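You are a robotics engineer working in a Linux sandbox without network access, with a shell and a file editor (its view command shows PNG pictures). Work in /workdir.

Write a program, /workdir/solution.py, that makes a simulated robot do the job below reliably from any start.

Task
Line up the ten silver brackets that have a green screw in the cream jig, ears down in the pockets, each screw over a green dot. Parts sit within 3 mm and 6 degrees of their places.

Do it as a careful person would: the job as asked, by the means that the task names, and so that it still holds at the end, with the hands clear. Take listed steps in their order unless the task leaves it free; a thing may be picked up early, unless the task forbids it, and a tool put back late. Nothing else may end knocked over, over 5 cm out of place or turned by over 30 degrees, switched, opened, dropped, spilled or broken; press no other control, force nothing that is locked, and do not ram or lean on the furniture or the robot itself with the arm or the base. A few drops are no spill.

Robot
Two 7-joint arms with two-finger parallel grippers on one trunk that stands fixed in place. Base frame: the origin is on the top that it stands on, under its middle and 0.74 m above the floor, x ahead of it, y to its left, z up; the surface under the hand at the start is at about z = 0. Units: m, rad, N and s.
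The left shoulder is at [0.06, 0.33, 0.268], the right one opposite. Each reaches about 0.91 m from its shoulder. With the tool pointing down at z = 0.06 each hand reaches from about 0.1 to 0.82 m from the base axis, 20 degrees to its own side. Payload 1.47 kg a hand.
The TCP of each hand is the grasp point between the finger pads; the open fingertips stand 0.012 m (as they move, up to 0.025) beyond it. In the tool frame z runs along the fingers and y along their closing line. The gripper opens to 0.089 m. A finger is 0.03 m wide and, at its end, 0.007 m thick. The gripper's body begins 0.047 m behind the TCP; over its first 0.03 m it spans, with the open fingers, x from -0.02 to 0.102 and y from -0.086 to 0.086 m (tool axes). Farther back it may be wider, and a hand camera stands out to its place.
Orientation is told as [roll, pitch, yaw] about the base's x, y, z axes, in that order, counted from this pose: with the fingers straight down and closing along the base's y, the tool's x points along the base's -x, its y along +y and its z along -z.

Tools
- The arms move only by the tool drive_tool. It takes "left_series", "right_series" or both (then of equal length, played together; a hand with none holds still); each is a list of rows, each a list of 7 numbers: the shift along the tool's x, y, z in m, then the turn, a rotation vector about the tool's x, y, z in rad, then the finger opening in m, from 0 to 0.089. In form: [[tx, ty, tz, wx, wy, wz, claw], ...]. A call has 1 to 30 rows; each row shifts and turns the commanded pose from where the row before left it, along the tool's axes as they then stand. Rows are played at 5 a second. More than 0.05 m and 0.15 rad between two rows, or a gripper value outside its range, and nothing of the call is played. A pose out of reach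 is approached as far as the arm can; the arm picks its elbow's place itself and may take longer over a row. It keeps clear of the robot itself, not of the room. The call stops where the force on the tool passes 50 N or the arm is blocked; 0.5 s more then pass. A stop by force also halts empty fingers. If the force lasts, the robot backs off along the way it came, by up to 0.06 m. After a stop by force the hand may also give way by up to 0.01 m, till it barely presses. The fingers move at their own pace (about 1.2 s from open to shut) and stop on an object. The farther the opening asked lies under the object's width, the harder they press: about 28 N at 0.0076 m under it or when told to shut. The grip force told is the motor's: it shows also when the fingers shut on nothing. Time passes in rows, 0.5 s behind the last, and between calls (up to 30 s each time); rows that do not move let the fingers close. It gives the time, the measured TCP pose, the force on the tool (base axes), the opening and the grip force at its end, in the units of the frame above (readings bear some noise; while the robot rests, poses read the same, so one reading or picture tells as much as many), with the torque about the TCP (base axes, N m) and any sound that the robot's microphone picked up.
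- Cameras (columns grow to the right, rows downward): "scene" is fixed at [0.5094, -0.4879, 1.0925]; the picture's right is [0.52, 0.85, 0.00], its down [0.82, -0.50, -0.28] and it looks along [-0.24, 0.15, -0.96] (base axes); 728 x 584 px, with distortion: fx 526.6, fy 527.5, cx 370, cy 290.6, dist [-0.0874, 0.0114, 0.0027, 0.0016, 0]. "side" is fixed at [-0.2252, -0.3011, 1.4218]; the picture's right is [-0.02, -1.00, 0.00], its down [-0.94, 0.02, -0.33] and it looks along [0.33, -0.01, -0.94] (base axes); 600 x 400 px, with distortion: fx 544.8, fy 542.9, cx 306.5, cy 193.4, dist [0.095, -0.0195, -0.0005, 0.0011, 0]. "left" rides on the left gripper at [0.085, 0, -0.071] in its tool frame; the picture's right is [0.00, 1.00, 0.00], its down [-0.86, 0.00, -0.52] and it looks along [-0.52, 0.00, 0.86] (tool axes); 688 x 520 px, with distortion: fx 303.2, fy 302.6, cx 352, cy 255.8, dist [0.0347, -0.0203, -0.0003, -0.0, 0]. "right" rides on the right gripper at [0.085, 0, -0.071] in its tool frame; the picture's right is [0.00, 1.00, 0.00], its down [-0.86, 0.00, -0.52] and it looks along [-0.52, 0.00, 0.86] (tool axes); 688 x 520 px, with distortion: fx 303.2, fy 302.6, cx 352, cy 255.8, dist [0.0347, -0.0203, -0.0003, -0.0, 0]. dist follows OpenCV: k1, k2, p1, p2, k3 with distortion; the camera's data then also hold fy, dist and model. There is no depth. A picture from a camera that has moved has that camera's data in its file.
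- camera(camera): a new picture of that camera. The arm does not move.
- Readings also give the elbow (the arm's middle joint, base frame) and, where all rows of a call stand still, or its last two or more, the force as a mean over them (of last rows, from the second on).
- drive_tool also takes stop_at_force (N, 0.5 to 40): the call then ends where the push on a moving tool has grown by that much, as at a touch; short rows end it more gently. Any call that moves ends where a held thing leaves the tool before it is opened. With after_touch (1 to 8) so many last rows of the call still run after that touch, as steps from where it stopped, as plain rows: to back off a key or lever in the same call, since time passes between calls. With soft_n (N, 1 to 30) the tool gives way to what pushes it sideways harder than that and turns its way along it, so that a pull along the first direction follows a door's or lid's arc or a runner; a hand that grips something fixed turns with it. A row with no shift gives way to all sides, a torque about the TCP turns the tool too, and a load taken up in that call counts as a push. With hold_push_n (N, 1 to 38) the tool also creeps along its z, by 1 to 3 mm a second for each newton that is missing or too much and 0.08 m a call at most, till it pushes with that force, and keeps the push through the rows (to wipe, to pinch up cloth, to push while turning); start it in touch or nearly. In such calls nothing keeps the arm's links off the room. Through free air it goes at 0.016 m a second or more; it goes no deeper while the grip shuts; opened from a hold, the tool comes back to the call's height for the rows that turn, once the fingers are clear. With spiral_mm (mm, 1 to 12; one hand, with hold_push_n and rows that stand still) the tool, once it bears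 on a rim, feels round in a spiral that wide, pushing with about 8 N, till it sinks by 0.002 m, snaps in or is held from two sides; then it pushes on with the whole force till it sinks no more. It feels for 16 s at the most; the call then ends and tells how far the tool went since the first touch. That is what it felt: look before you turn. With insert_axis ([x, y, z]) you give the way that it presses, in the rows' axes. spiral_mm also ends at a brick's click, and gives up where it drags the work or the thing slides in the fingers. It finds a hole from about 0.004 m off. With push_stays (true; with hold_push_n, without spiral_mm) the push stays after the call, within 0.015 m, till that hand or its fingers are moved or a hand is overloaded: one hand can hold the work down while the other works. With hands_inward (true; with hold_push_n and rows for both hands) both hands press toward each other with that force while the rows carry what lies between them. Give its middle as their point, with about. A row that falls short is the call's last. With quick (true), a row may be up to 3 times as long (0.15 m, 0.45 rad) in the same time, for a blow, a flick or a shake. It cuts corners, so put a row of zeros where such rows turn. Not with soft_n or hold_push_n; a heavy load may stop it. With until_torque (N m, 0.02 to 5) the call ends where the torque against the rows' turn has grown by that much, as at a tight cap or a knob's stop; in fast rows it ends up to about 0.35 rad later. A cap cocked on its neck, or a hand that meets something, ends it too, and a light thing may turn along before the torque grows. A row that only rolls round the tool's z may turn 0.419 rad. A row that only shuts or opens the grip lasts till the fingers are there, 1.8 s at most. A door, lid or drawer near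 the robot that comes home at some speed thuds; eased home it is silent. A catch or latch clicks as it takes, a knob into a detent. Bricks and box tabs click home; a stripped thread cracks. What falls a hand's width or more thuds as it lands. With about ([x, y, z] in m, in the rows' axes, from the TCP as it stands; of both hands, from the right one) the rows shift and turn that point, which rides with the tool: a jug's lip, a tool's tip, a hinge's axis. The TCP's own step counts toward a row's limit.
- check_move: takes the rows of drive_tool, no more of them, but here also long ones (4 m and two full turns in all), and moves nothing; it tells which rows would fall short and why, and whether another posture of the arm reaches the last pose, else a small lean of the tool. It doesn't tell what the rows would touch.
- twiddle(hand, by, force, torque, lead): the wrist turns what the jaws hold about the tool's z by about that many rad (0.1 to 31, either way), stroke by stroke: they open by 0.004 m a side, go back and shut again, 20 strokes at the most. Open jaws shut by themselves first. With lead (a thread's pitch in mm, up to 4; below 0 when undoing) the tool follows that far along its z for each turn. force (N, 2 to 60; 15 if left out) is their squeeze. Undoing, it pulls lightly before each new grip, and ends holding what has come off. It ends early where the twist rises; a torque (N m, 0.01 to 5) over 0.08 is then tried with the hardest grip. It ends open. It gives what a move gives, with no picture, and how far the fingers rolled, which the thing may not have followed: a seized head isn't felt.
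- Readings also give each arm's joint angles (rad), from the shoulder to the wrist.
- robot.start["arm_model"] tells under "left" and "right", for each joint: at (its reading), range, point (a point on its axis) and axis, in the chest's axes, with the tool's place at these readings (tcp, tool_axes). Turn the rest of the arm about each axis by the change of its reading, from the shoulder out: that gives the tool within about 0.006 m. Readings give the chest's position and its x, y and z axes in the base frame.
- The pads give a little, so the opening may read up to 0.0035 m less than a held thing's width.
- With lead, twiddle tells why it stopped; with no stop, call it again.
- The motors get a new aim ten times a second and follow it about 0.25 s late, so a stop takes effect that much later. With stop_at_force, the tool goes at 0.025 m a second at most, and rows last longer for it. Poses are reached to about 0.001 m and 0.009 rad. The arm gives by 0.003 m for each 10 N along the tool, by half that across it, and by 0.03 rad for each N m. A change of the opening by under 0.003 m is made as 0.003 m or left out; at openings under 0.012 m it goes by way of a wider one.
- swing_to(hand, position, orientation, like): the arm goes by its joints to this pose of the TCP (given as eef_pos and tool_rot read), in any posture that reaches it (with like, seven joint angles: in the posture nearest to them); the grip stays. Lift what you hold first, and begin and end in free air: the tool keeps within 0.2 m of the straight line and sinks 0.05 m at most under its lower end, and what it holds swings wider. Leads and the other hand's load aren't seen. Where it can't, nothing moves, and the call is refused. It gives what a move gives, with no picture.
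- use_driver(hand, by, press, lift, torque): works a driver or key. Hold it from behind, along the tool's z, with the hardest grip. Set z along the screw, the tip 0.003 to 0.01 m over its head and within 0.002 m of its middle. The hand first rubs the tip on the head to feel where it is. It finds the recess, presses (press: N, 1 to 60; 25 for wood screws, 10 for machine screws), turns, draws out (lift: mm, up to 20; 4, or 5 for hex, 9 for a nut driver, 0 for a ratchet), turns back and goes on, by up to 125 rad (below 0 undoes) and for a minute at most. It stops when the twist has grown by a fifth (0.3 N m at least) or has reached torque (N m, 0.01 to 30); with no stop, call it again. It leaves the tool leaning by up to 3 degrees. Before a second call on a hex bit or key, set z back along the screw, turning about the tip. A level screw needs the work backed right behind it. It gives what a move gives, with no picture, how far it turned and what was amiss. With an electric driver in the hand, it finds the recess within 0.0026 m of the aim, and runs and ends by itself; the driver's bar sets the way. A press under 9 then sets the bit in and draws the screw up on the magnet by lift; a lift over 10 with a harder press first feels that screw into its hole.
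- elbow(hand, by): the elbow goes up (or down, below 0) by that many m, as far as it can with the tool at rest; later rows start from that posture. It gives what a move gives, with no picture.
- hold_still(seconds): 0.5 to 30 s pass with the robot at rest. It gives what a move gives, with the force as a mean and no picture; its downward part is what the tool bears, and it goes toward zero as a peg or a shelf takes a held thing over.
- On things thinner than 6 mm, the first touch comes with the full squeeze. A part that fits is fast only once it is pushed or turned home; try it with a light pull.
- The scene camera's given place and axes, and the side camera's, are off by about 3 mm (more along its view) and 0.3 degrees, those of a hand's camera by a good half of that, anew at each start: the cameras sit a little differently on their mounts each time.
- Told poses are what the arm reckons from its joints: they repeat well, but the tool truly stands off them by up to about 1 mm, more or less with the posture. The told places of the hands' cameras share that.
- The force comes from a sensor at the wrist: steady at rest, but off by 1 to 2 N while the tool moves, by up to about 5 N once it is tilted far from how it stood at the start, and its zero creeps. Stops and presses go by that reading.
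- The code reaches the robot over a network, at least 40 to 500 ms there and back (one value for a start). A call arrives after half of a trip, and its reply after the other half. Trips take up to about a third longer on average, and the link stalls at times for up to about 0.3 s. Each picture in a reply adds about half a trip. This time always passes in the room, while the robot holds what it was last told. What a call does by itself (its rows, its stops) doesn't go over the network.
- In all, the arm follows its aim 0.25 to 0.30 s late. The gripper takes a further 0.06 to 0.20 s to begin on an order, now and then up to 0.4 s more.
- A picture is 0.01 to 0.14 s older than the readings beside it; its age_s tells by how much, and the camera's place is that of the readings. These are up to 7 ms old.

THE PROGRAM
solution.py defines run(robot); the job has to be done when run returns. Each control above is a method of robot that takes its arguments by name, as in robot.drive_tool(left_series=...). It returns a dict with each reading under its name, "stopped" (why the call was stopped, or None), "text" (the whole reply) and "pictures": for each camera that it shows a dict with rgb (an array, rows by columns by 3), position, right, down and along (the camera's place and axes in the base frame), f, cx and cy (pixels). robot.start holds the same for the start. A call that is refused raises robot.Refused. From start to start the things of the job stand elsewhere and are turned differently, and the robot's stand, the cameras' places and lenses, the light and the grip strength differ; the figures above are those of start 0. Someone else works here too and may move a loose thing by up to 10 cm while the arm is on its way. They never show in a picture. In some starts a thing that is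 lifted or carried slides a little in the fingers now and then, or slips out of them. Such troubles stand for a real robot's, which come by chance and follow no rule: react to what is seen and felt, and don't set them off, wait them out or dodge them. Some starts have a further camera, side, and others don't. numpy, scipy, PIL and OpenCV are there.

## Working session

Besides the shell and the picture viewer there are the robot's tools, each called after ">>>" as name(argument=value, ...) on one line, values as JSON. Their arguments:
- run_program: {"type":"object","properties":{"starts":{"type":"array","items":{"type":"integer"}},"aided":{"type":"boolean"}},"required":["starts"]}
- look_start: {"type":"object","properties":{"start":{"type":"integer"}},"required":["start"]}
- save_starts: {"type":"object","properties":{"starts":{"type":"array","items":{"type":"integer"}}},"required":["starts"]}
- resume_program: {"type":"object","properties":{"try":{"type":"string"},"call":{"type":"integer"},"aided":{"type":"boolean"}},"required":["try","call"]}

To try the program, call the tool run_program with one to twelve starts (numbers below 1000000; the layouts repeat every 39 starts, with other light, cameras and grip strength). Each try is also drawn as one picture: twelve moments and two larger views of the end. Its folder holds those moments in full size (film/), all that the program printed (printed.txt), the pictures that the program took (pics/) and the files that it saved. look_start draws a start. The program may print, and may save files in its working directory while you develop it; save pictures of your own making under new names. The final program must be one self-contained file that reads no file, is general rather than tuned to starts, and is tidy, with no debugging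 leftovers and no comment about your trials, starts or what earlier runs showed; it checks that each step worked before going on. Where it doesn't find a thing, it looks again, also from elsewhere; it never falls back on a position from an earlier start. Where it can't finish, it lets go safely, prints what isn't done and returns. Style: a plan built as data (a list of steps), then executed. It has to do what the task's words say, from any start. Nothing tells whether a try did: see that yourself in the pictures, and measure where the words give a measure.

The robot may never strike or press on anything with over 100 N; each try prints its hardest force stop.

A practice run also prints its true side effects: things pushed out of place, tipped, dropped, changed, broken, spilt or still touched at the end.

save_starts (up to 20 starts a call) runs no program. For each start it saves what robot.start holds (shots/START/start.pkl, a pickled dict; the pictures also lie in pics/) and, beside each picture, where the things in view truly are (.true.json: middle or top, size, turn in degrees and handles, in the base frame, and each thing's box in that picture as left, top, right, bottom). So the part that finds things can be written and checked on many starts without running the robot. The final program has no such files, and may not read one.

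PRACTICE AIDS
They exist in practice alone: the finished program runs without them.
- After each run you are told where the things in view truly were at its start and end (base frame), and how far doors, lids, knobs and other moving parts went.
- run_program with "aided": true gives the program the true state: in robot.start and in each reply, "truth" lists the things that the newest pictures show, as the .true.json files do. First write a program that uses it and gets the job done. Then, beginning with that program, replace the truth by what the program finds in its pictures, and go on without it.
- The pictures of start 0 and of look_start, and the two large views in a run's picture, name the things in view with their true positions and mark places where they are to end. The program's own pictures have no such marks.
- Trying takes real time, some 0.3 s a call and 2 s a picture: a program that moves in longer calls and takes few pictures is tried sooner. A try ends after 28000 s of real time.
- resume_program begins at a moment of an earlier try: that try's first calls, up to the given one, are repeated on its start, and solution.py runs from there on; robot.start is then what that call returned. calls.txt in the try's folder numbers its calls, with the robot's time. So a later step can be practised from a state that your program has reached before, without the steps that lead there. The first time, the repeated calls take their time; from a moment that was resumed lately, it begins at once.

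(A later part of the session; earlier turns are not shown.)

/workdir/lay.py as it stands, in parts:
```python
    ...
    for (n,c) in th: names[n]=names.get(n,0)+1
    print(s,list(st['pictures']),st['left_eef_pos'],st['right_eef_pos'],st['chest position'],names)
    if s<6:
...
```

View /workdir/v/a.png

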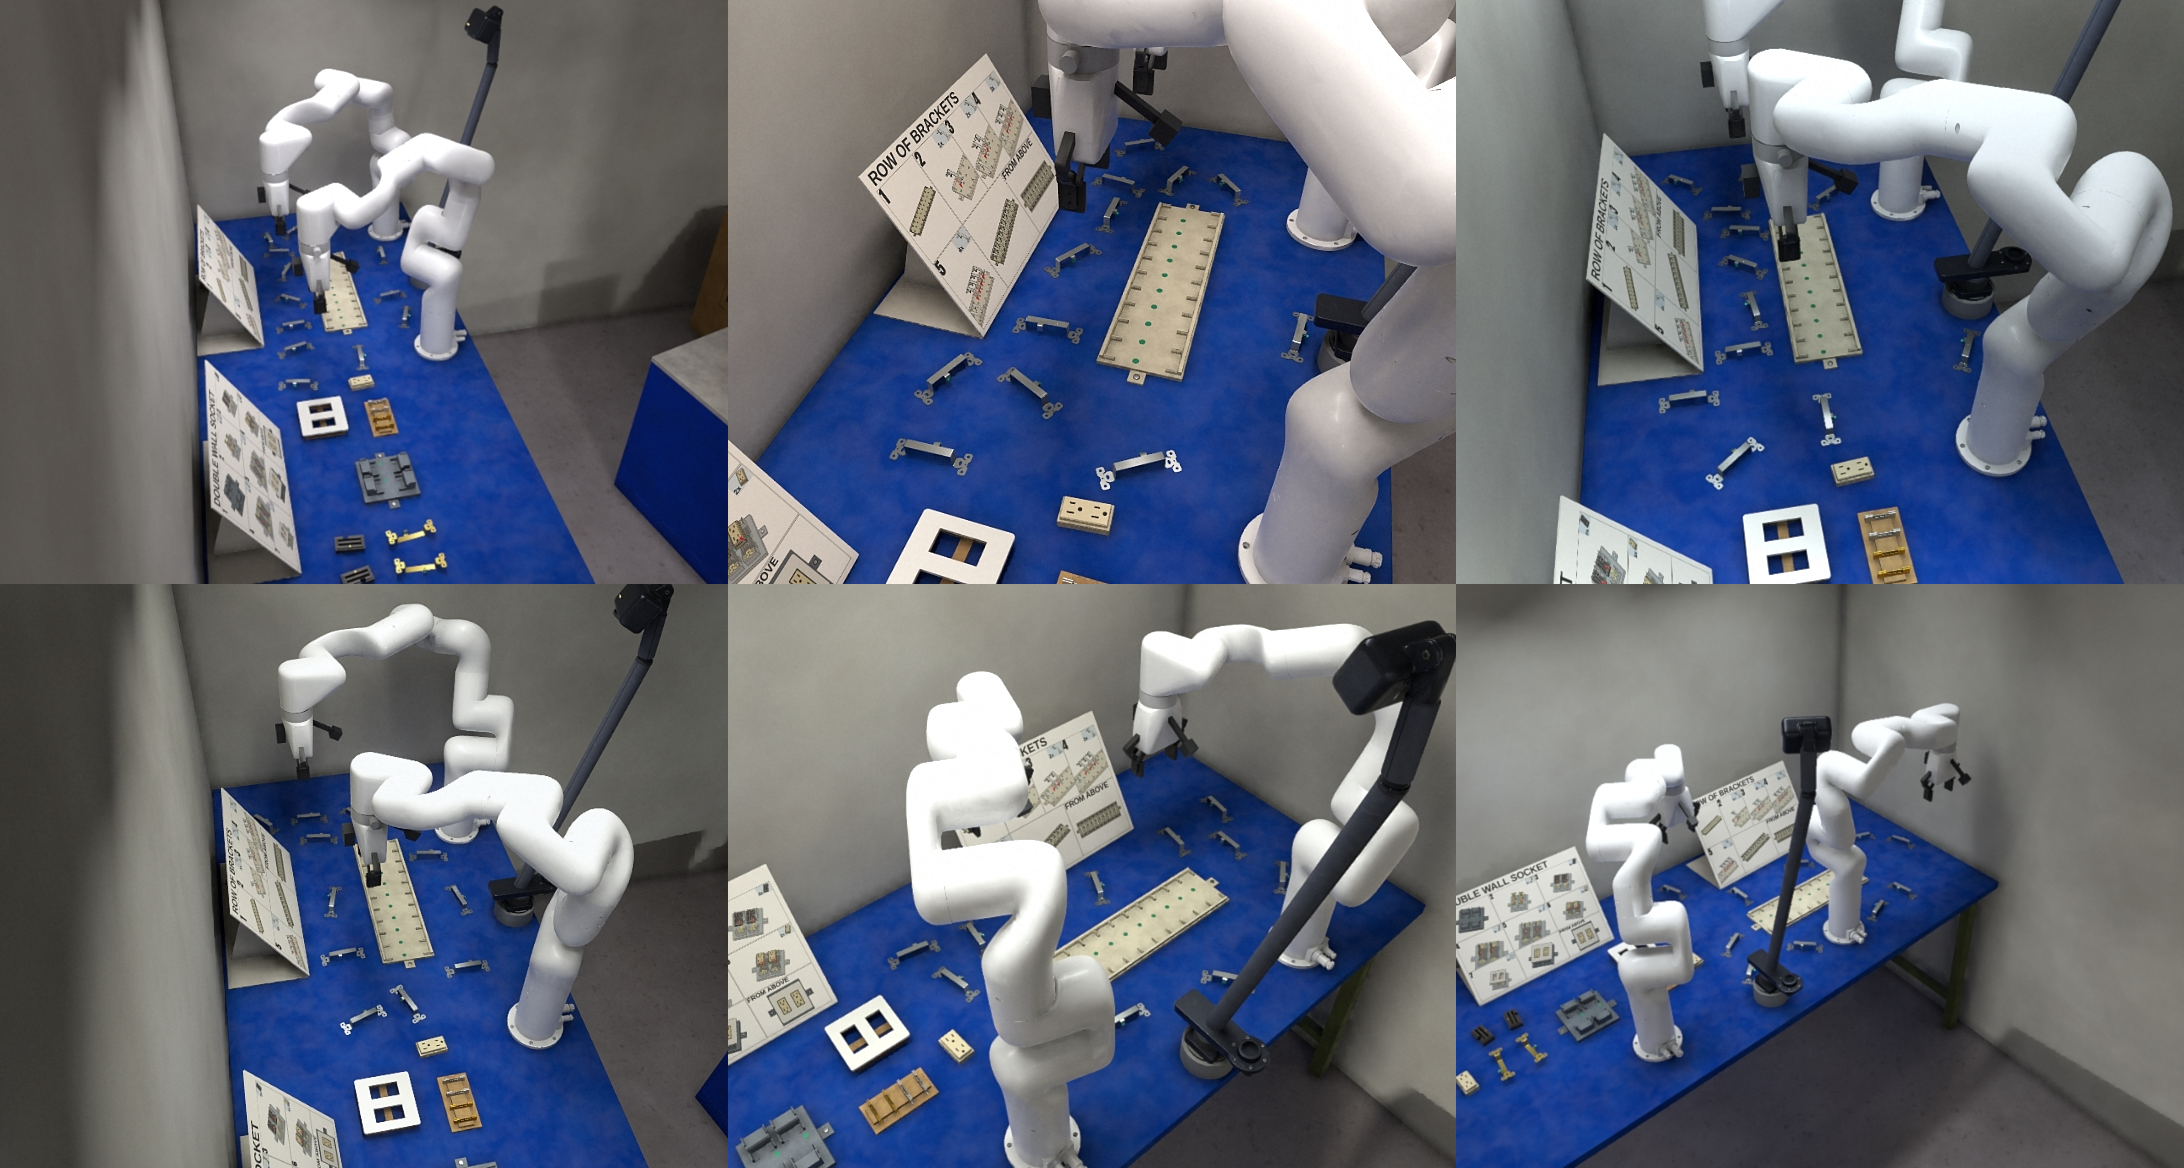

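View /workdir/v/b.png

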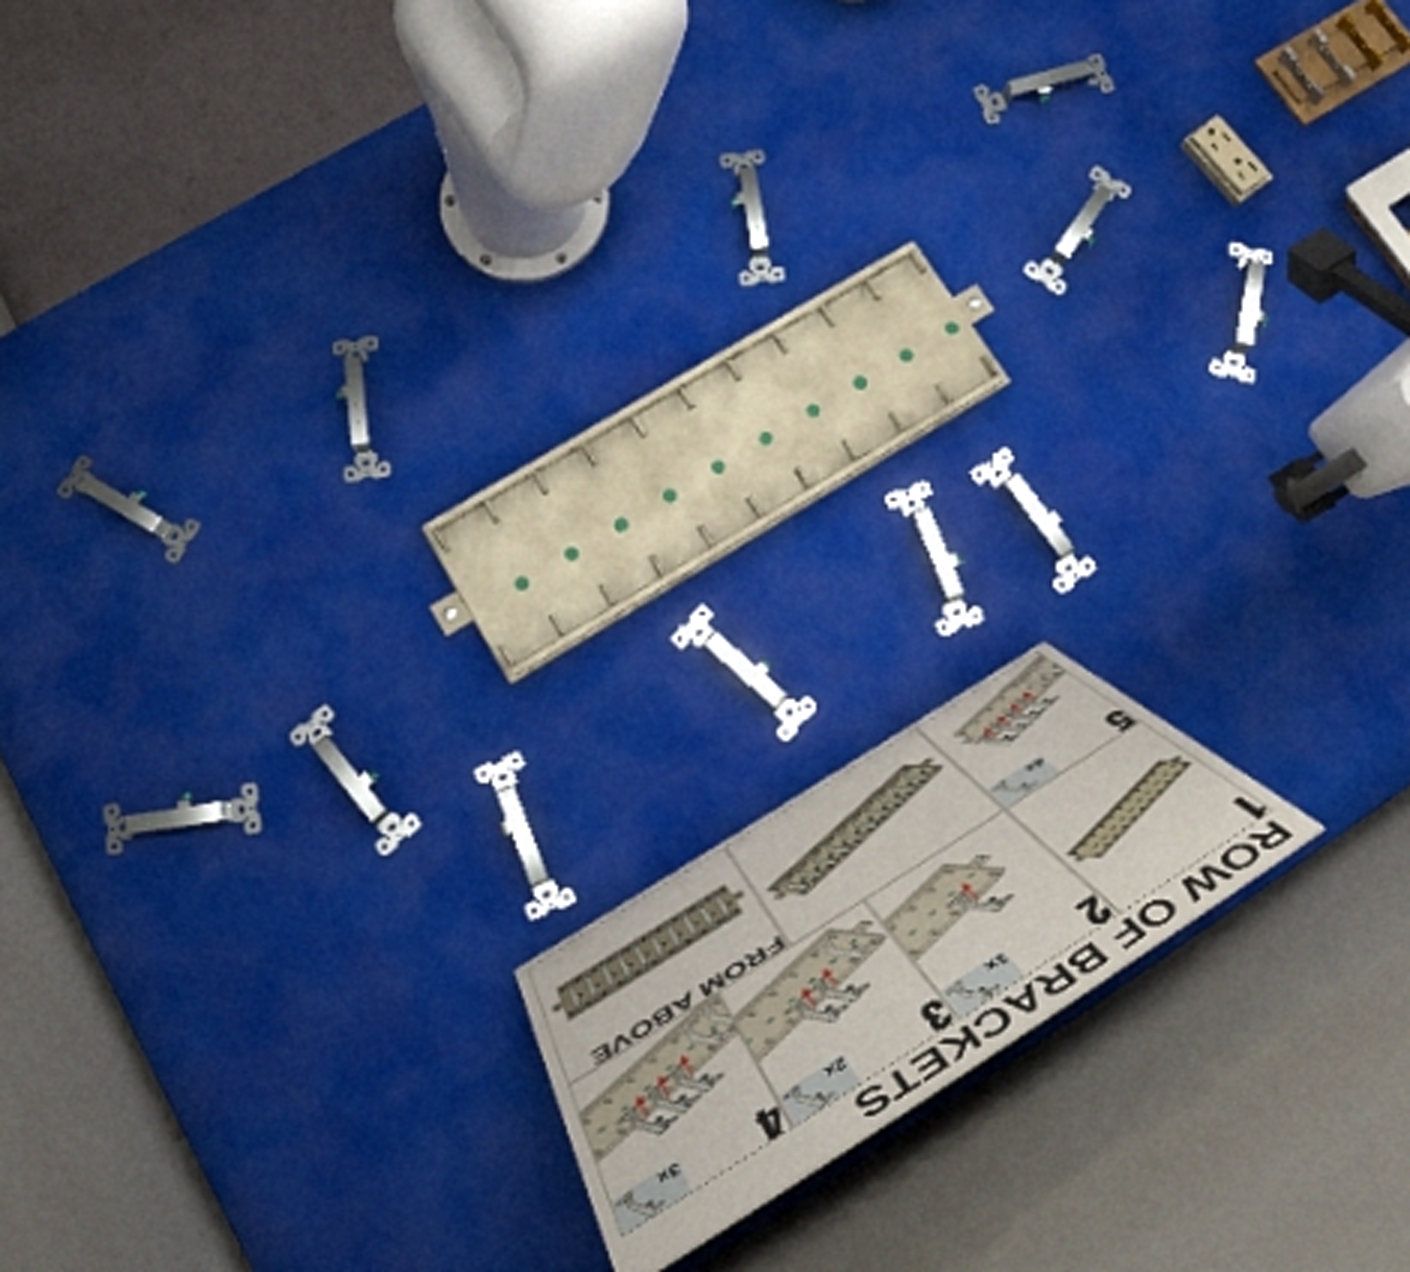

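```bash
cd /workdir; cat > common.py <<'E'
import pickle,json,glob,numpy as np,cv2
def load(s): return pickle.load(open(f'/workdir/shots/{s}/start.pkl','rb'))
def truth(s):
    th={}
    for f in glob.glob(f'/workdir/shots/{s}/pics/*.true.json'):
        for t in json.load(open(f))['things']:
            th[(t['name'],tuple(t['centre']))]=t
    return list(th.values())
def proj(p,P):
    P=np.asarray(P,float); R=np.array([p['right'],p['down'],p['along']])
    q=(P-np.asarray(p['position']))@R.T
    x=q[...,0]/q[...,2]; y=q[...,1]/q[...,2]
    k1,k2,p1,p2,k3=p['dist']; r2=x*x+y*y
    d=1+k1*r2+k2*r2*r2+k3*r2**3
    u=p['f']*(x*d+2*p1*x*y+p2*(r2+2*x*x))+p['cx']; v=p['fy']*(y*d+p1*(r2+2*y*y)+2*p2*x*y)+p['cy']
    bad=(q[...,2]<=0)|(r2>3)
    return np.stack([np.where(bad,-1e3,u),np.where(bad,-1e3,v)],-1)
def rect(p,x0,x1,y0,y1,res,z=0):
    xs=np.arange(x1,x0,-res); ys=np.arange(y1,y0,-res)
    X,Y=np.meshgrid(xs,ys,indexing='ij')
    uv=proj(p,np.stack([X,Y,np.full_like(X,z)],-1)).astype(np.float32)
    return cv2.remap(p['rgb'],uv[...,0],uv[...,1],cv2.INTER_CUBIC)
def loadpic(f):
    p=json.load(open(f[:-4]+'.json')); p['rgb']=cv2.imread(f)[...,::-1].copy(); return p
def save(f,im): cv2.imwrite(f,np.ascontiguousarray(im[...,::-1]))
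E
python3 - <<'E'
from common import *
tiles=[]
for s in range(39):
    st=load(s)
    im=rect(st['pictures']['side'],-0.1,0.8,-0.95,0.7,0.004)
    for t in truth(s):
        c=t['centre']; a=np.radians(t['yaw']); d=np.array([np.cos(a),np.sin(a)])*t['size'][0]/2
        f=lambda q:(int((0.7-q[1])/0.004),int((0.8-q[0])/0.004))
        col=(0,255,0) if t['name']=='zinc bracket' else (255,0,0) if 'bare' in t['name'] else (255,255,0)
        cv2.line(im,f(c[:2]-d),f(c[:2]+d),col,2)
    for y in(.33,-.33): cv2.circle(im,f((.06,y)),16,(255,0,255),1)
    cv2.circle(im,f((0,0)),10,(255,0,255),1)
    cv2.putText(im,str(s),(5,20),0,0.7,(255,255,255),2)
    tiles.append(im)
tiles.append(tiles[0]*0)
save('v/a.png',np.vstack([np.hstack(tiles[i*5:i*5+5]) for i in range(8)]))
for s in range(39):
    st=load(s); print(s,[ (c,np.round(p['position'],2).tolist(),p['rgb'].shape[:2],p['f']) for c,p in st['pictures'].items() if c in('scene','side')], st['pictures']['left']['f'],st['pictures']['right']['f'])
E
```

```text
0 [('scene', [0.51, -0.49, 1.09], (584, 728), 526.6), ('side', [-0.23, -0.3, 1.42], (400, 600), 544.8)] 303.2 303.2
1 [('scene', [0.58, 1.87, 1.35], (584, 728), 719.2), ('side', [-0.06, 0.06, 1.13], (400, 600), 433.4)] 303.2 303.2
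2 [('scene', [0.17, 0.74, 0.75], (584, 728), 676.6), ('side', [0.02, -0.05, 1.18], (400, 600), 339.5)] 303.2 303.2
3 [('scene', [0.45, 0.94, 1.03], (584, 728), 719.2), ('side', [-0.01, -0.07, 1.14], (400, 600), 544.8)] 303.2 303.2
4 [('scene', [0.59, 1.11, 1.41], (584, 728), 719.2), ('side', [0.03, -0.15, 1.16], (400, 600), 531.0)] 303.2 303.2
5 [('scene', [-0.41, 0.6, 1.15], (584, 728), 719.2), ('side', [0.02, 0.02, 1.16], (400, 600), 429.1)] 303.2 303.2
6 [('scene', [-1.13, 0.84, 1.46], (584, 728), 719.2), ('side', [0.43, 0.14, 0.99], (400, 600), 329.1)] 303.2 303.2
7 [('scene', [-0.4, 0.52, 1.51], (584, 728), 719.2), ('side', [-0.13, 0.13, 0.92], (400, 600), 374.6)] 303.2 303.2
8 [('scene', [0.6, 0.36, 0.94], (584, 728), 511.1), ('side', [0.07, -0.15, 1.11], (400, 600), 400.8)] 303.2 303.2
9 [('scene', [0.32, 0.73, 0.77], (584, 728), 633.3), ('side', [-0.22, -0.2, 1.45], (400, 600), 544.8)] 303.2 303.2
10 [('scene', [0.27, 0.66, 0.8], (584, 728), 555.9), ('side', [0.02, -0.28, 1.15], (400, 600), 497.1)] 303.2 303.2
11 [('scene', [0.36, 1.42, 1.2], (584, 728), 719.2), ('side', [0.1, -0.08, 1.12], (400, 600), 425.9)] 303.2 303.2
12 [('scene', [-0.13, 0.43, 0.9], (584, 728), 667.4), ('side', [-0.44, 0.77, 1.49], (400, 600), 544.8)] 303.2 303.2
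13 [('scene', [-0.1, -0.03, 0.79], (584, 728), 352.1), ('side', [0.43, 0.58, 0.68], (400, 600), 480.2)] 303.2 303.2
14 [('scene', [-0.36, 1.08, 1.29], (584, 728), 719.2), ('side', [0.13, 0.85, 0.49], (400, 600), 467.7)] 303.2 303.2
15 [('scene', [0.58, 0.53, 0.9], (584, 728), 616.9), ('side', [0.08, 0.88, 0.46], (400, 600), 544.1)] 303.2 303.2
16 [('scene', [-0.11, -0.04, 0.79], (584, 728), 396.0), ('side', [0.4, -0.38, 1.15], (400, 600), 435.3)] 303.2 303.2
17 [('scene', [0.1, -0.25, 1.11], (584, 728), 548.2), ('side', [0.6, -0.62, 1.45], (400, 600), 463.8)] 303.2 303.2
18 [('scene', [0.35, 0.78, 0.69], (584, 728), 600.5), ('side', [-0.12, -0.04, 1.14], (400, 600), 544.8)] 303.2 303.2
19 [('scene', [0.13, 0.78, 0.73], (584, 728), 607.0), ('side', [0.1, 0.13, 1.12], (400, 600), 538.5)] 303.2 303.2
20 [('scene', [0.14, 0.73, 0.72], (584, 728), 584.4), ('side', [-0.03, 0.18, 1.08], (400, 600), 340.7)] 303.2 303.2
21 [('scene', [0.61, 0.74, 0.66], (584, 728), 665.7), ('side', [-0.1, 0.21, 1.44], (400, 600), 544.8)] 303.2 303.2
22 [('scene', [0.61, 0.67, 1.19], (584, 728), 719.2), ('side', [0.04, -0.16, 1.16], (400, 600), 506.2)] 303.2 303.2
23 [('scene', [0.59, 0.8, 1.29], (584, 728), 719.2), ('side', [-0.14, 0.08, 1.19], (400, 600), 472.6)] 303.2 303.2
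24 [('scene', [-0.09, 0.18, 0.99], (584, 728), 623.2), ('side', [0.59, 0.09, 0.99], (400, 600), 394.6)] 303.2 303.2
25 [('scene', [0.48, 1.4, 1.09], (584, 728), 719.2), ('side', [0.11, 0.23, 1.06], (400, 600), 452.2)] 303.2 303.2
26 [('scene', [0.42, 1.46, 1.05], (584, 728), 719.2), ('side', [0.08, 0.13, 1.15], (400, 600), 340.8)] 303.2 303.2
27 [('scene', [-0.14, 0.04, 1.15], (584, 728), 647.1), ('side', [0.49, 0.13, 1.15], (400, 600), 464.6)] 303.2 303.2
28 [('scene', [0.52, 0.85, 0.91], (584, 728), 719.2), ('side', [-0.01, -0.23, 1.19], (400, 600), 507.4)] 303.2 303.2
29 [('scene', [0.59, 1.13, 0.89], (584, 728), 719.2), ('side', [-0.02, 0.04, 1.17], (400, 600), 494.9)] 303.2 303.2
30 [('scene', [0.48, 0.56, 0.88], (584, 728), 719.2), ('side', [0.01, 0.1, 1.17], (400, 600), 420.7)] 303.2 303.2
31 [('scene', [0.01, -0.09, 1.17], (584, 728), 559.3), ('side', [0.34, 0.81, 0.35], (400, 600), 519.6)] 303.2 303.2
32 [('scene', [0.6, 0.79, 0.69], (584, 728), 575.9), ('side', [0.05, -0.02, 1.17], (400, 600), 433.0)] 303.2 303.2
33 [('scene', [0.32, 0.7, 0.81], (584, 728), 552.6), ('side', [-0.48, 0.74, 1.56], (400, 600), 544.8)] 303.2 303.2
34 [('scene', [0.6, 0.66, 1.23], (584, 728), 631.3), ('side', [0.07, -0.2, 1.2], (400, 600), 489.9)] 303.2 303.2
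35 [('scene', [-0.1, -0.0, 0.79], (584, 728), 384.0), ('side', [0.49, 0.96, 0.95], (400, 600), 544.8)] 303.2 303.2
36 [('scene', [-0.22, 0.37, 0.85], (584, 728), 523.2), ('side', [0.4, 1.01, 1.38], (400, 600), 544.8)] 303.2 303.2
37 [('scene', [0.58, 0.61, 1.22], (584, 728), 644.2), ('side', [0.01, -0.13, 1.15], (400, 600), 471.7)] 303.2 303.2
38 [('scene', [0.62, 0.5, 1.04], (584, 728), 601.7), ('side', [-0.09, 0.22, 1.54], (400, 600), 544.8)] 303.2 303.2
```

View /workdir/v/a.png

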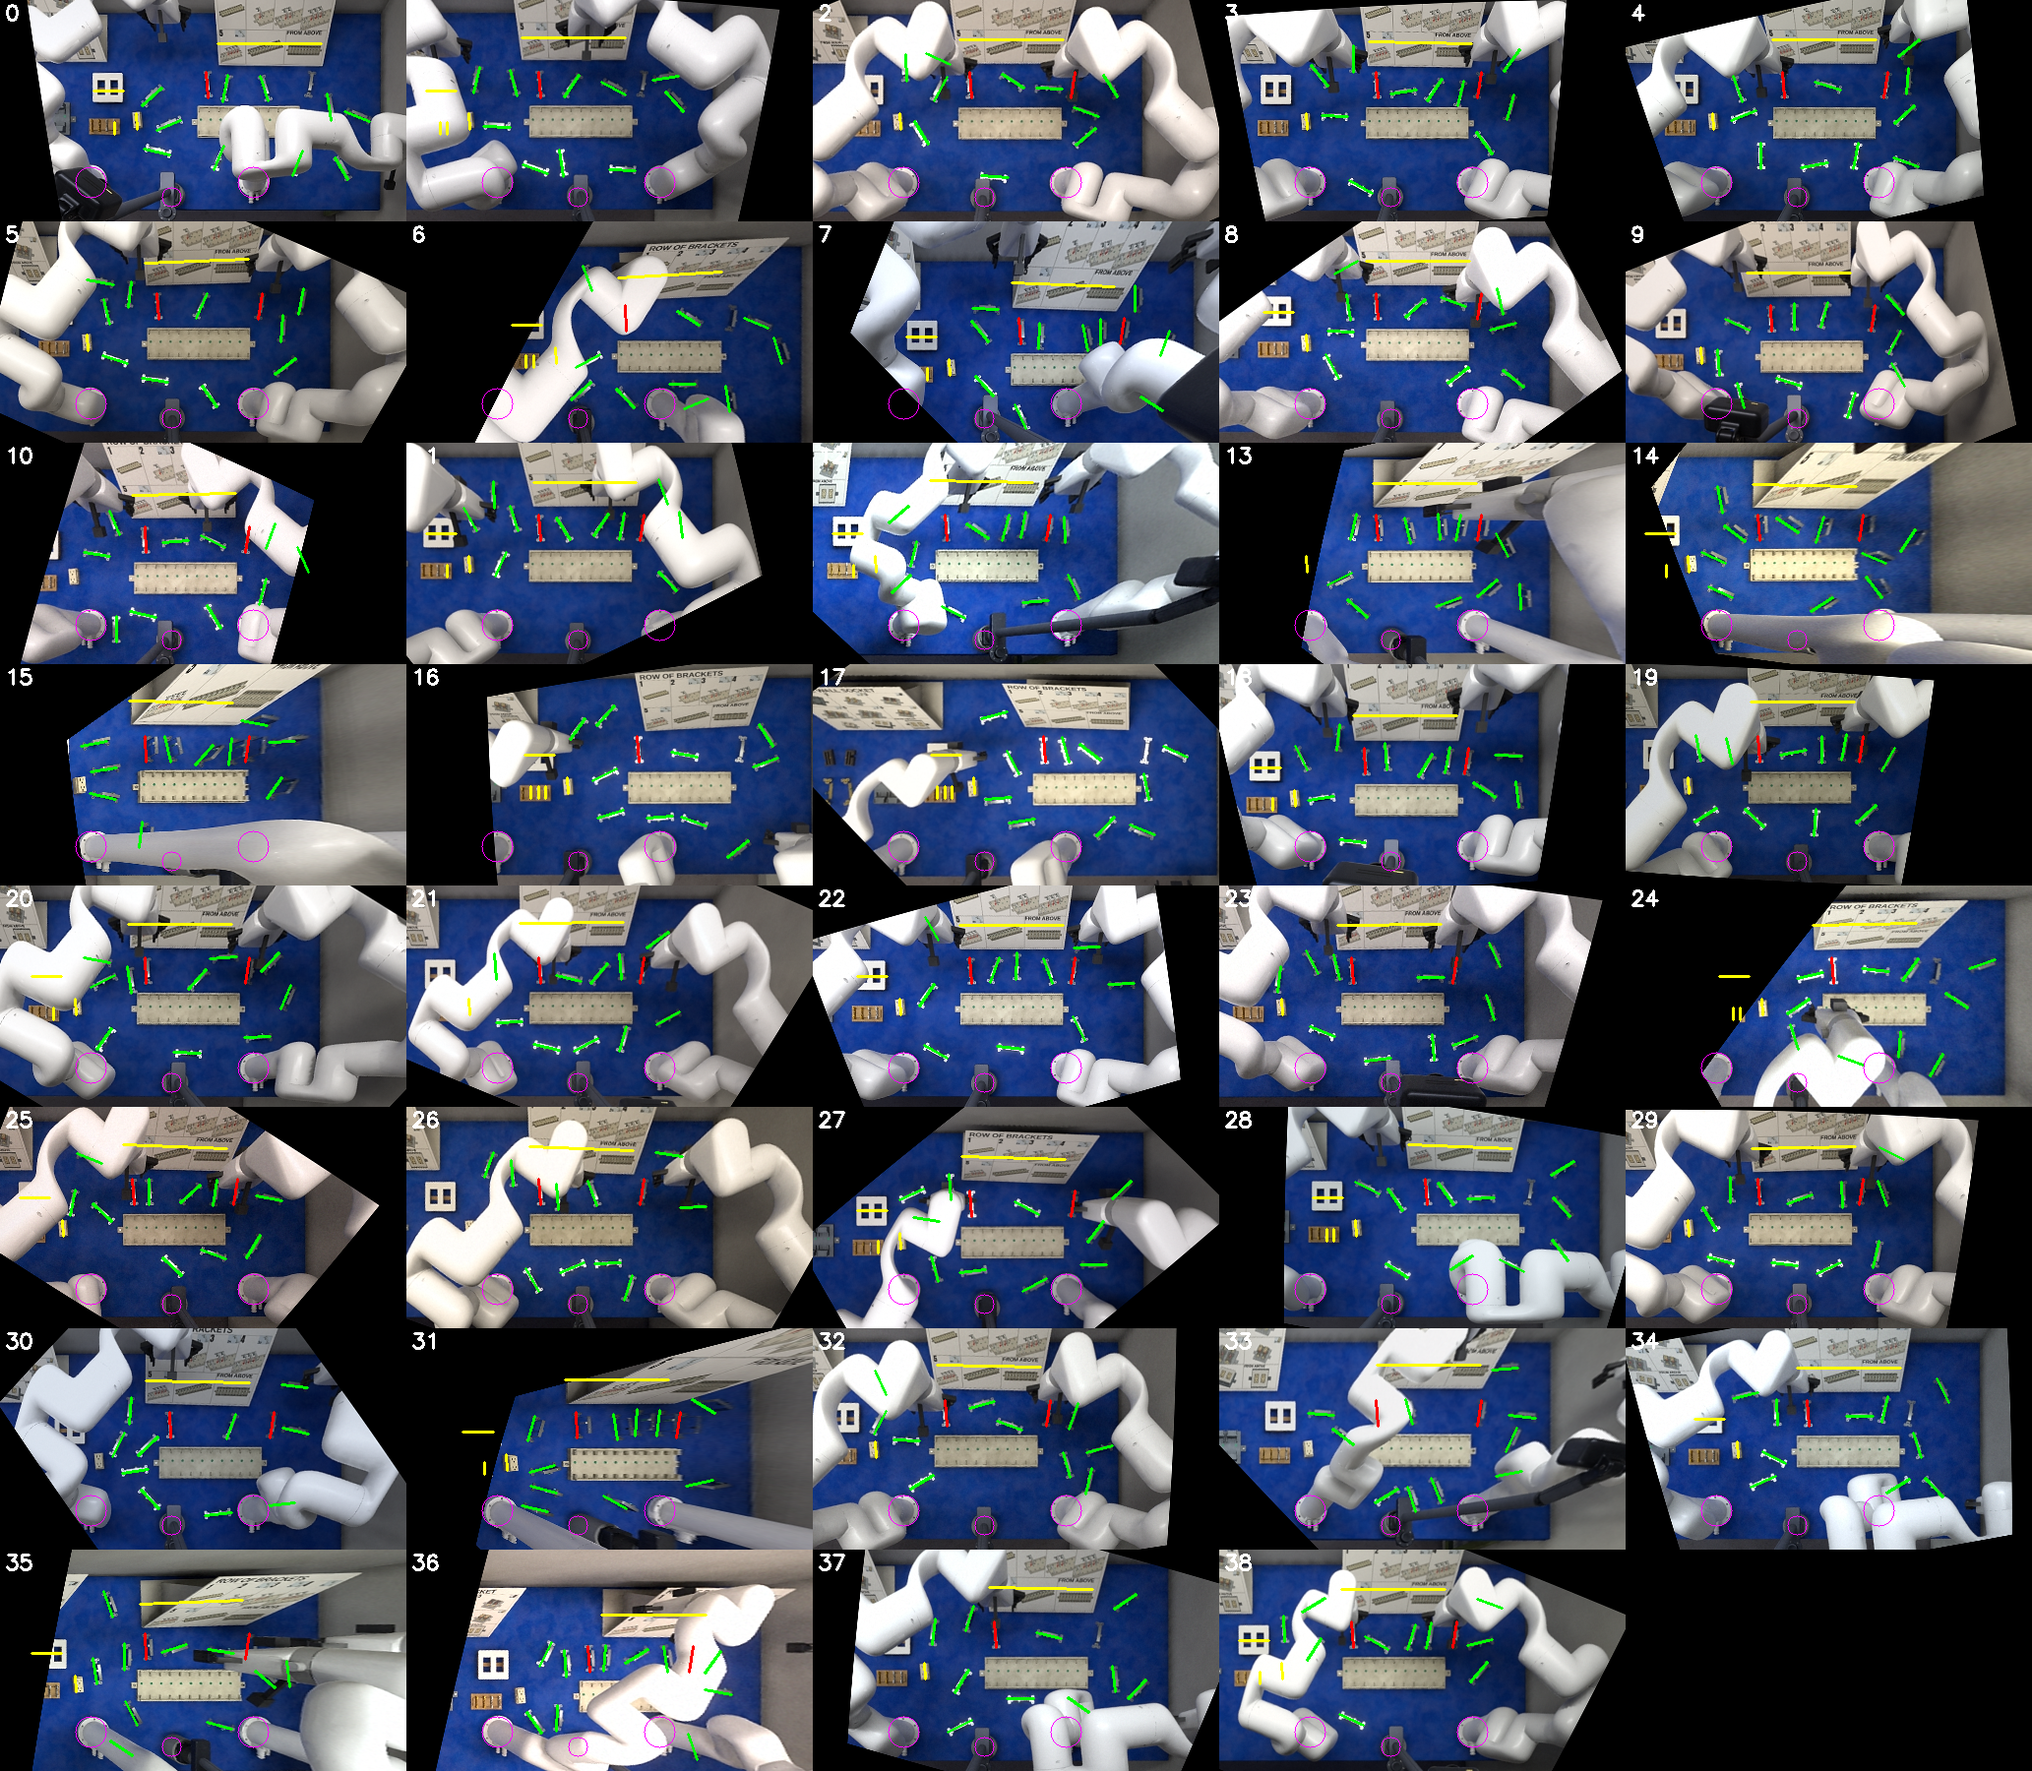

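```bash
cd /workdir; cat > xlib.py <<'E'
import numpy as np, pickle, time
from scipy.spatial.transform import Rotation as Rot
R0=np.diag([-1.,1.,-1.])
def rot_of(rpy): return Rot.from_euler('xyz',rpy).as_matrix()@R0
class A:
    def __init__(s,robot):
        s.r=robot; s.last=robot.start; s.log=[]
        s.cmd={h:(np.array(s.last[h+'_eef_pos']),rot_of(s.last[h+'_tool_rot'])) for h in('left','right')}
        s.w={'left':0.089,'right':0.089}
    def rows(s,h,p,rpy,w=None,step=0.04,ang=0.14):
        p0,Ra=np.array(s.last[h+'_eef_pos']),rot_of(s.last[h+'_tool_rot']); Rb=rot_of(rpy); p=np.array(p,float)
        if w is not None: s.w[h]=w
        rv=Rot.from_matrix(Ra.T@Rb).as_rotvec()
        n=int(max(1,np.ceil(np.linalg.norm(p-p0)/step),np.ceil(np.linalg.norm(rv)/ang)))
        out=[];R=Ra
        for i in range(n):
            out.append([*(R.T@(p-p0)/n),*(rv/n),s.w[h]]); R=R@Rot.from_rotvec(rv/n).as_matrix()
        return [[float(v) for v in r] for r in out]
    def go(s,h,p,rpy,w=None,step=0.04,**k):
        rows=s.rows(h,p,rpy,w,step)
        for i in range(0,len(rows),30):
            s.last=s.r.drive_tool(**{h+'_series':rows[i:i+30]},**k)
        L=s.last
        print('go',h,p,rpy,'->',L[h+'_eef_pos'],L[h+'_tool_rot'],L[h+'_ft_force'],L[h+'_width'],L['stopped'],L['time'],list(L.get('pictures',{})),L[h+'_joint angles'])
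        return L
    def pic(s,c):
        L=s.r.camera(camera=c); s.log.append(L); return L
    def save(s): pickle.dump(s.log,open('log.pkl','wb'))
E
cat xlib.py > solution.py; cat >> solution.py <<'E'
def run(robot):
    a=A(robot); h='right'
    L=a.go(h,[0.35,-0.26,0.25],[0,0,0]); print(L['text']); print(L.keys())
    L=a.pic(h); print(L['text']); print(L.keys())
    a.go(h,[0.33,-0.15,0.15],[0,0,0]); a.pic(h)
    a.go(h,[0.33,-0.2,0.06],[0,0,0]); a.pic(h)
    a.go(h,[0.3,-0.25,0.06],[0,0,1.57]); a.pic(h)
    a.go(h,[0.3,-0.2,0.04],[0,0,1.57]); a.pic(h)
    a.go(h,[0.345,-0.411,0.10],[0,0,1.24]); a.pic(h)
    a.go(h,[0.345,-0.411,0.045],[0,0,1.24]); a.pic(h)
    a.go(h,[0.345,-0.411,0.045],[0,0,-0.33]); a.pic(h)
    a.go(h,[0.385,-0.425,0.045],[0,0,-0.33]); a.pic(h)
    a.go(h,[0.345,-0.411,0.045],[0,0,-1.9]); a.pic(h)
    a.go(h,[0.345,-0.411,0.045],[0,0,-2.8]); a.pic(h)
    a.go(h,[0.345,-0.411,0.045],[0,0,-3.47]); a.pic(h)
    a.go(h,[0.345,-0.411,0.2],[0,0,-2]); 
    a.go(h,[0.40,-0.2,0.2],[0,0,0]); 
    a.go(h,[0.47,-0.13,0.15],[0,-0.4,0]); a.pic(h)
    print(robot.check_move(right_series=[[0,0.8,0,0,0,0,0.08]])['text'])
    a.save()
E
```

```text
(no output)
```

>>> run_program(starts=[2], aided=true)

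```text
start 2: the program ran to its end; ended at 40 s after 29 calls; force stops 0; side effects: pressed on wallx- with the arm or base; picture: runs/003_start2/film.png
truly, at the start (base frame, m): zinc bracket middle [0.524, 0.319, 0.01], turned -177.0 degrees; zinc bracket middle [0.26, 0.259, 0.01], turned -148.0 degrees; zinc bracket middle [0.082, -0.04, 0.01], turned 84.0 degrees; zinc bracket middle [0.56, 0.189, 0.01], turned 67.0 degrees; zinc bracket middle [0.439, 0.18, 0.01], turned 153.0 degrees; zinc bracket middle [0.469, -0.114, 0.01], turned 57.0 degrees; zinc bracket middle [0.441, -0.261, 0.01], turned 88.0 degrees; zinc bracket middle [0.449, -0.51, 0.01], turned -146.0 degrees; zinc bracket middle [0.345, -0.411, 0.01], turned 71.0 degrees; zinc bracket middle [0.245, -0.409, 0.01], turned -49.0 degrees; bare zinc bracket middle [0.455, -0.357, 0.01], turned 171.0 degrees; bare zinc bracket middle [0.455, 0.058, 0.01], turned 3.0 degrees; leaflet middle [0.639, -0.107, 0.133], turned -90.0 degrees; socket face middle [0.305, 0.343, 0.009], turned 5.0 degrees
truly, at the end (base frame, m): zinc bracket middle [0.524, 0.319, 0.01], turned -177.0 degrees; zinc bracket middle [0.26, 0.259, 0.01], turned -148.0 degrees; zinc bracket middle [0.082, -0.04, 0.01], turned 84.0 degrees; zinc bracket middle [0.56, 0.189, 0.01], turned 67.0 degrees; zinc bracket middle [0.439, 0.18, 0.01], turned 153.0 degrees; zinc bracket middle [0.469, -0.114, 0.01], turned 57.0 degrees; zinc bracket middle [0.441, -0.261, 0.01], turned 88.0 degrees; zinc bracket middle [0.449, -0.51, 0.01], turned -146.0 degrees; zinc bracket middle [0.345, -0.411, 0.01], turned 71.0 degrees; zinc bracket middle [0.245, -0.409, 0.01], turned -49.0 degrees; leaflet middle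 [0.639, -0.107, 0.133], turned -90.0 degrees; bare zinc bracket middle [0.455, 0.058, 0.01], turned 3.0 degrees; bare zinc bracket middle [0.455, -0.357, 0.01], turned 171.0 degrees; socket face middle [0.305, 0.343, 0.009], turned 5.0 degrees
forearm on something outside); the commanded pose is now the measured one 11.2 [] [1.527, -0.853, -1.312, 2.805, -1.07, 0.953, -3.023]
go right [0.345, -0.411, 0.1] [0, 0, 1.24] -> [0.3368, -0.2194, 0.0718] [-0.005, -0.028, 1.019] [0.3, 0.1, -0.1] 0.0888 stopped in row 2 (right hand): the arm was blocked (forearm on something outside); the commanded pose is now the measured one 16.0 [] [1.557, -0.867, -1.316, 2.773, -1.072, 0.979, -3.021]
go right [0.345, -0.411, 0.045] [0, 0, 1.24] -> [0.3453, -0.2298, 0.074] [-0.017, -0.033, 1.007] [1.5, -2.3, 0.4] 0.0888 stopped in row 2 (right hand): the arm was blocked (forearm on something outside); the commanded pose is now the measured one 18.3 [] [1.534, -0.894, -1.321, 2.765, -1.098, 1.004, -3.03]
go right [0.345, -0.411, 0.045] [0, 0, -0.33] -> [0.3441, -0.2325, 0.0735] [-0.015, -0.033, 0.977] [-0.2, 0.0, 0.2] 0.0888 stopped in row 2 (right hand): the arm was blocked (forearm on something outside); the commanded pose is now the measured one 20.4 [] [1.494, -0.836, -1.299, 2.777, -1.056, 0.951, -3.037]
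go right [0.385, -0.425, 0.045] [0, 0, -0.33] -> [0.3847, -0.4255, 0.0452] [0.002, -0.003, -0.33] [0.3, -0.1, 0.0] 0.0888 None 23.4 [] [1.169, -0.665, -1.571, 2.641, -1.023, 0.805, -2.367]
go right [0.345, -0.411, 0.045] [0, 0, -1.9] -> [0.346, -0.4102, 0.0448] [-0.002, -0.007, -1.901] [0.3, 0.1, 0.4] 0.0888 None 26.8 [] [0.826, -0.405, -1.241, 2.815, -0.738, 0.597, -0.984]
go right [0.345, -0.411, 0.045] [0, 0, -2.8] -> [0.3445, -0.4109, 0.0451] [0.0, 0.0, -2.801] [0.0, 0.1, 0.1] 0.0888 None 29.4 [] [0.665, -0.314, -1.065, 2.84, -0.565, 0.527, -0.218]
go right [0.345, -0.411, 0.045] [0, 0, -3.47] -> [0.345, -0.4112, 0.045] [0.0, 0.0, 2.812] [0.0, 0.2, 0.3] 0.0888 None 31.4 [] [0.564, -0.271, -0.944, 2.845, -0.464, 0.503, 0.38]
go right [0.345, -0.411, 0.2] [0, 0, -2] -> [0.3446, -0.4117, 0.2005] [0.002, 0.005, -2.0] [0.2, 0.0, 0.2] 0.0888 None 34.6 [] [0.684, -0.89, -0.819, 2.609, -0.628, 1.288, -0.852]
go right [0.4, -0.2, 0.2] [0, 0, 0] -> [0.4002, -0.1999, 0.1994] [-0.003, 0.003, 0.0] [-0.1, 0.1, 0.3] 0.0888 None 38.3 [] [1.623, -0.761, -1.077, 2.402, -0.693, 1.255, -2.194]
go right [0.47, -0.13, 0.15] [0, -0.4, 0] -> [0.4696, -0.1308, 0.1505] [-0.002, -0.4, -0.003] [-0.2, -0.3, 0.2] 0.0888 None 39.6 [] [1.831, -0.405, -1.311, 2.464, -1.042, 0.674, -1.857]
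right hand would fall short: row 1 (row 1: the arm would meet the other arm; short by 0.708 m and 0.0 rad; no clear posture reaches the last pose from here)
```

```bash
cd /workdir/runs/003_start2; ls . pics film; head -c 5000 printed.txt; cat calls.txt | head -30 | cut -c1-200
```

```text
.:
calls.txt
film
film.png
log.pkl
pics
printed.txt
solution.py

film:
00_0s.png
01_5s.png
02_5s.png
03_11s.png
04_18s.png
05_23s.png
06_23s.png
07_29s.png
08_35s.png
09_40s.png
10_40s.png
11_40s.png

pics:
000_left.json
000_left.png
000_right.json
000_right.png
000_scene.json
000_scene.png
000_side.json
000_side.png
002_right.json
002_right.png
004_right.json
004_right.png
006_right.json
006_right.png
009_right.json
009_right.png
012_right.json
012_right.png
014_right.json
014_right.png
017_right.json
017_right.png
019_right.json
019_right.png
022_right.json
022_right.png
024_right.json
024_right.png
027_right.json
027_right.png
029_right.json
029_right.png
035_right.json
035_right.png
go right [0.35, -0.26, 0.25] [0, 0, 0] -> [0.3497, -0.2602, 0.2502] [0.0, -0.002, 0.004] [-0.1, -0.2, 0.0] 0.0888 None 1.1 [] [1.194, -0.88, -0.721, 2.492, -0.543, 1.412, -2.367]
time: 1.1
left_eef_pos: [0.3813, 0.0888, 0.3083]
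left_tool_rot: [-0.002, 0.0, 0.001]
left_ft_force: [0.1, -0.1, 0.0]
left_ft_torque: [0.02, 0.01, 0.0]
left_width: 0.0888
left_grasp_force: 0.0
left_joint angles: [0.841, -0.267, -0.173, 2.082, -0.045, 1.321, -2.456]
left_elbow: [0.048, 0.3561, 0.564]
right_eef_pos: [0.3497, -0.2602, 0.2502]
right_tool_rot: [0.0, -0.002, 0.004]
right_ft_force: [-0.1, -0.2, 0.0]
right_ft_torque: [0.02, -0.02, 0.0]
right_width: 0.0888
right_grasp_force: 0.1
right_joint angles: [1.194, -0.88, -0.721, 2.492, -0.543, 1.412, -2.367]
right_elbow: [0.0179, -0.5289, 0.485]
right joints allow a turn about the tool's z of: [6.283, -1.571]
chest position: [0.0001, -0.0001, 0.268]
chest axes: [[1.0, 0.0, 0.0], [0.0, 1.0, 0.0], [0.0, 0.0, 1.0]]
dict_keys(['stopped', 'text', 'time', 'left_eef_pos', 'left_tool_rot', 'left_ft_force', 'left_ft_torque', 'left_width', 'left_grasp_force', 'left_joint angles', 'left_elbow', 'right_eef_pos', 'right_tool_rot', 'right_ft_force', 'right_ft_torque', 'right_width', 'right_grasp_force', 'right_joint angles', 'right_elbow', "right joints allow a turn about the tool's z of", 'chest position', 'chest axes', 'truth', 'pictures'])
taken
dict_keys(['stopped', 'text', 'taken', 'truth', 'pictures'])
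go right [0.33, -0.15, 0.15] [0, 0, 0] -> [0.3303, -0.1501, 0.1501] [-0.002, 0.002, -0.007] [0.1, 0.0, 0.2] 0.0888 None 3.2 [] [1.426, -0.559, -0.82, 2.637, -0.49, 0.969, -2.152]
go right [0.33, -0.2, 0.06] [0, 0, 0] -> [0.3303, -0.2003, 0.0597] [-0.002, -0.002, 0.002] [0.1, -0.3, 0.0] 0.0888 None 4.8 [] [1.379, -0.384, -1.044, 2.815, -0.602, 0.613, -2.262]
go right [0.3, -0.25, 0.06] [0, 0, 1.57] -> [0.3243, -0.2312, 0.0662] [-0.002, -0.023, 1.011] [-1.3, 0.0, 0.0] 0.0888 stopped in row 10 (right hand): the arm was blocked (forearm on something outside); the commanded pose is now the measured one 8.8 [] [1.475, -0.857, -1.29, 2.826, -1.07, 0.958, -3.042]
go right [0.3, -0.2, 0.04] [0, 0, 1.57] -> [0.3275, -0.2215, 0.0665] [0.004, -0.028, 1.016] [0.1, -0.1, 0.0] 0.0888 stopped in row 2 (right hand): the arm was blocked (forearm on something outside); the commanded pose is now the measured one 11.2 [] [1.527, -0.853, -1.312, 2.805, -1.07, 0.953, -3.023]
go right [0.345, -0.411, 0.1] [0, 0, 1.24] -> [0.3368, -0.2194, 0.0718] [-0.005, -0.028, 1.019] [0.3, 0.1, -0.1] 0.0888 stopped in row 2 (right hand): the arm was blocked (forearm on something outside); the commanded pose is now the measured one 16.0 [] [1.557, -0.867, -1.316, 2.773, -1.072, 0.979, -3.021]
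go right [0.345, -0.411, 0.045] [0, 0, 1.24] -> [0.3453, -0.2298, 0.074] [-0.017, -0.033, 1.007] [1.5, -2.3, 0.4] 0.0888 stopped in row 2 (right hand): the arm was blocked (forearm on something outside); the commanded pose is now the measured one 18.3 [] [1.534, -0.894, -1.321, 2.765, -1.098, 1.004, -3.03]
go right [0.345, -0.411, 0.045] [0, 0, -0.33] -> [0.3441, -0.2325, 0.0735] [-0.015, -0.033, 0.977] [-0.2, 0.0, 0.2] 0.0888 stopped in row 2 (right hand): the arm was blocked (forearm on something outside); the commanded pose is now the measured one 20.4 [] [1.494, -0.836, -1.299, 2.777, -1.056, 0.951, -3.037]
go right [0.385, -0.425, 0.045] [0, 0, -0.33] -> [0.3847, -0.4255, 0.0452] [0.002, -0.003, -0.33] [0.3, -0.1, 0.0] 0.0888 None 23.4 [] [1.169, -0.665, -1.571, 2.641, -1.023, 0.805, -2.367]
go right [0.345, -0.411, 0.045] [0, 0, -1.9] -> [0.346, -0.4102, 0.0448] [-0.002, -0.007, -1.901] [0.3, 0.1, 0.4] 0.0888 None 26.8 [] [0.826, -0.405, -1.241, 2.815, -0.738, 0.597, -0.984]
go right [0.345, -0.411, 0.045] [0, 0, -2.8] -> [0.3445, -0.4109, 0.0451] [0.0, 0.0, -2.801] [0.0, 0.1, 0.1] 0.0888 None 29.4 [] [0.665, -0.314, -1.065, 2.84, -0.565, 0.527, -0.218]
go right [0.345, -0.411, 0.045] [0, 0, -3.47] -> [0.345, -0.4112, 0.045] [0.0, 0.0, 2.812] [0.0, 0.2, 0.3] 0.0888 None 31.4 [] [0.564, -0.271, -0.944, 2.845, -0.464, 0.503, 0.38]
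go right [0.345, -0.411, 0.2] [0, 0, -2] -> [0.3446, -0.4117, 0.2005] [0.002, 0.005, -2.0] [0.2, 0.0, 0.2] 0.0888 None 34.6 [] [0.684, -0.89, -0.819, 2.609, -0.628, 1.288, -0.852]
go right [0.4, -0.2, 0.2] [0, 0, 0] -> [0.4002, -0.1999, 0.1994] [-0.003, 0.003, 0.0] [-0.1, 0.1, 0.3] 0.0888 None 38.3 [] [1.623, -0.761, -1.077, 2.402, -0.693, 1.255, -2.194]
go right [0.47, -0.13, 0.15] [0, -0.4, 0] -> [0.4696, -0.1308, 0.1505] [-0.002, -0.4, -0.003] [-0.2, -0.3, 0.2] 0.0888 None 39.6 [] [1.831, -0.405, -1.311, 2.464, -1.042, 0.674, -1.857]
right hand would fall short: row 1 (row 1: the arm would meet the other arm; short by 0.708 m and 0.0 rad; no clear posture reaches the last pose from here)
1 1.1 s drive_tool
2 1.3 s camera
3 3.2 s drive_tool
4 3.3 s camera
5 4.8 s drive_tool
6 5.0 s camera
7 8.8 s drive_tool
8 9.0 s camera
9 11.2 s drive_tool
10 11.4 s camera
11 16.0 s drive_tool
12 16.2 s camera
13 18.3 s drive_tool
14 18.5 s camera
15 20.4 s drive_tool
16 20.6 s camera
17 23.4 s drive_tool
18 23.6 s camera
19 26.8 s drive_tool
20 27.1 s camera
21 29.4 s drive_tool
22 29.6 s camera
23 31.4 s drive_tool
24 31.6 s camera
25 34.6 s drive_tool
26 38.3 s drive_tool
27 39.6 s drive_tool
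28 39.8 s camera
29 40.1 s check_move
```

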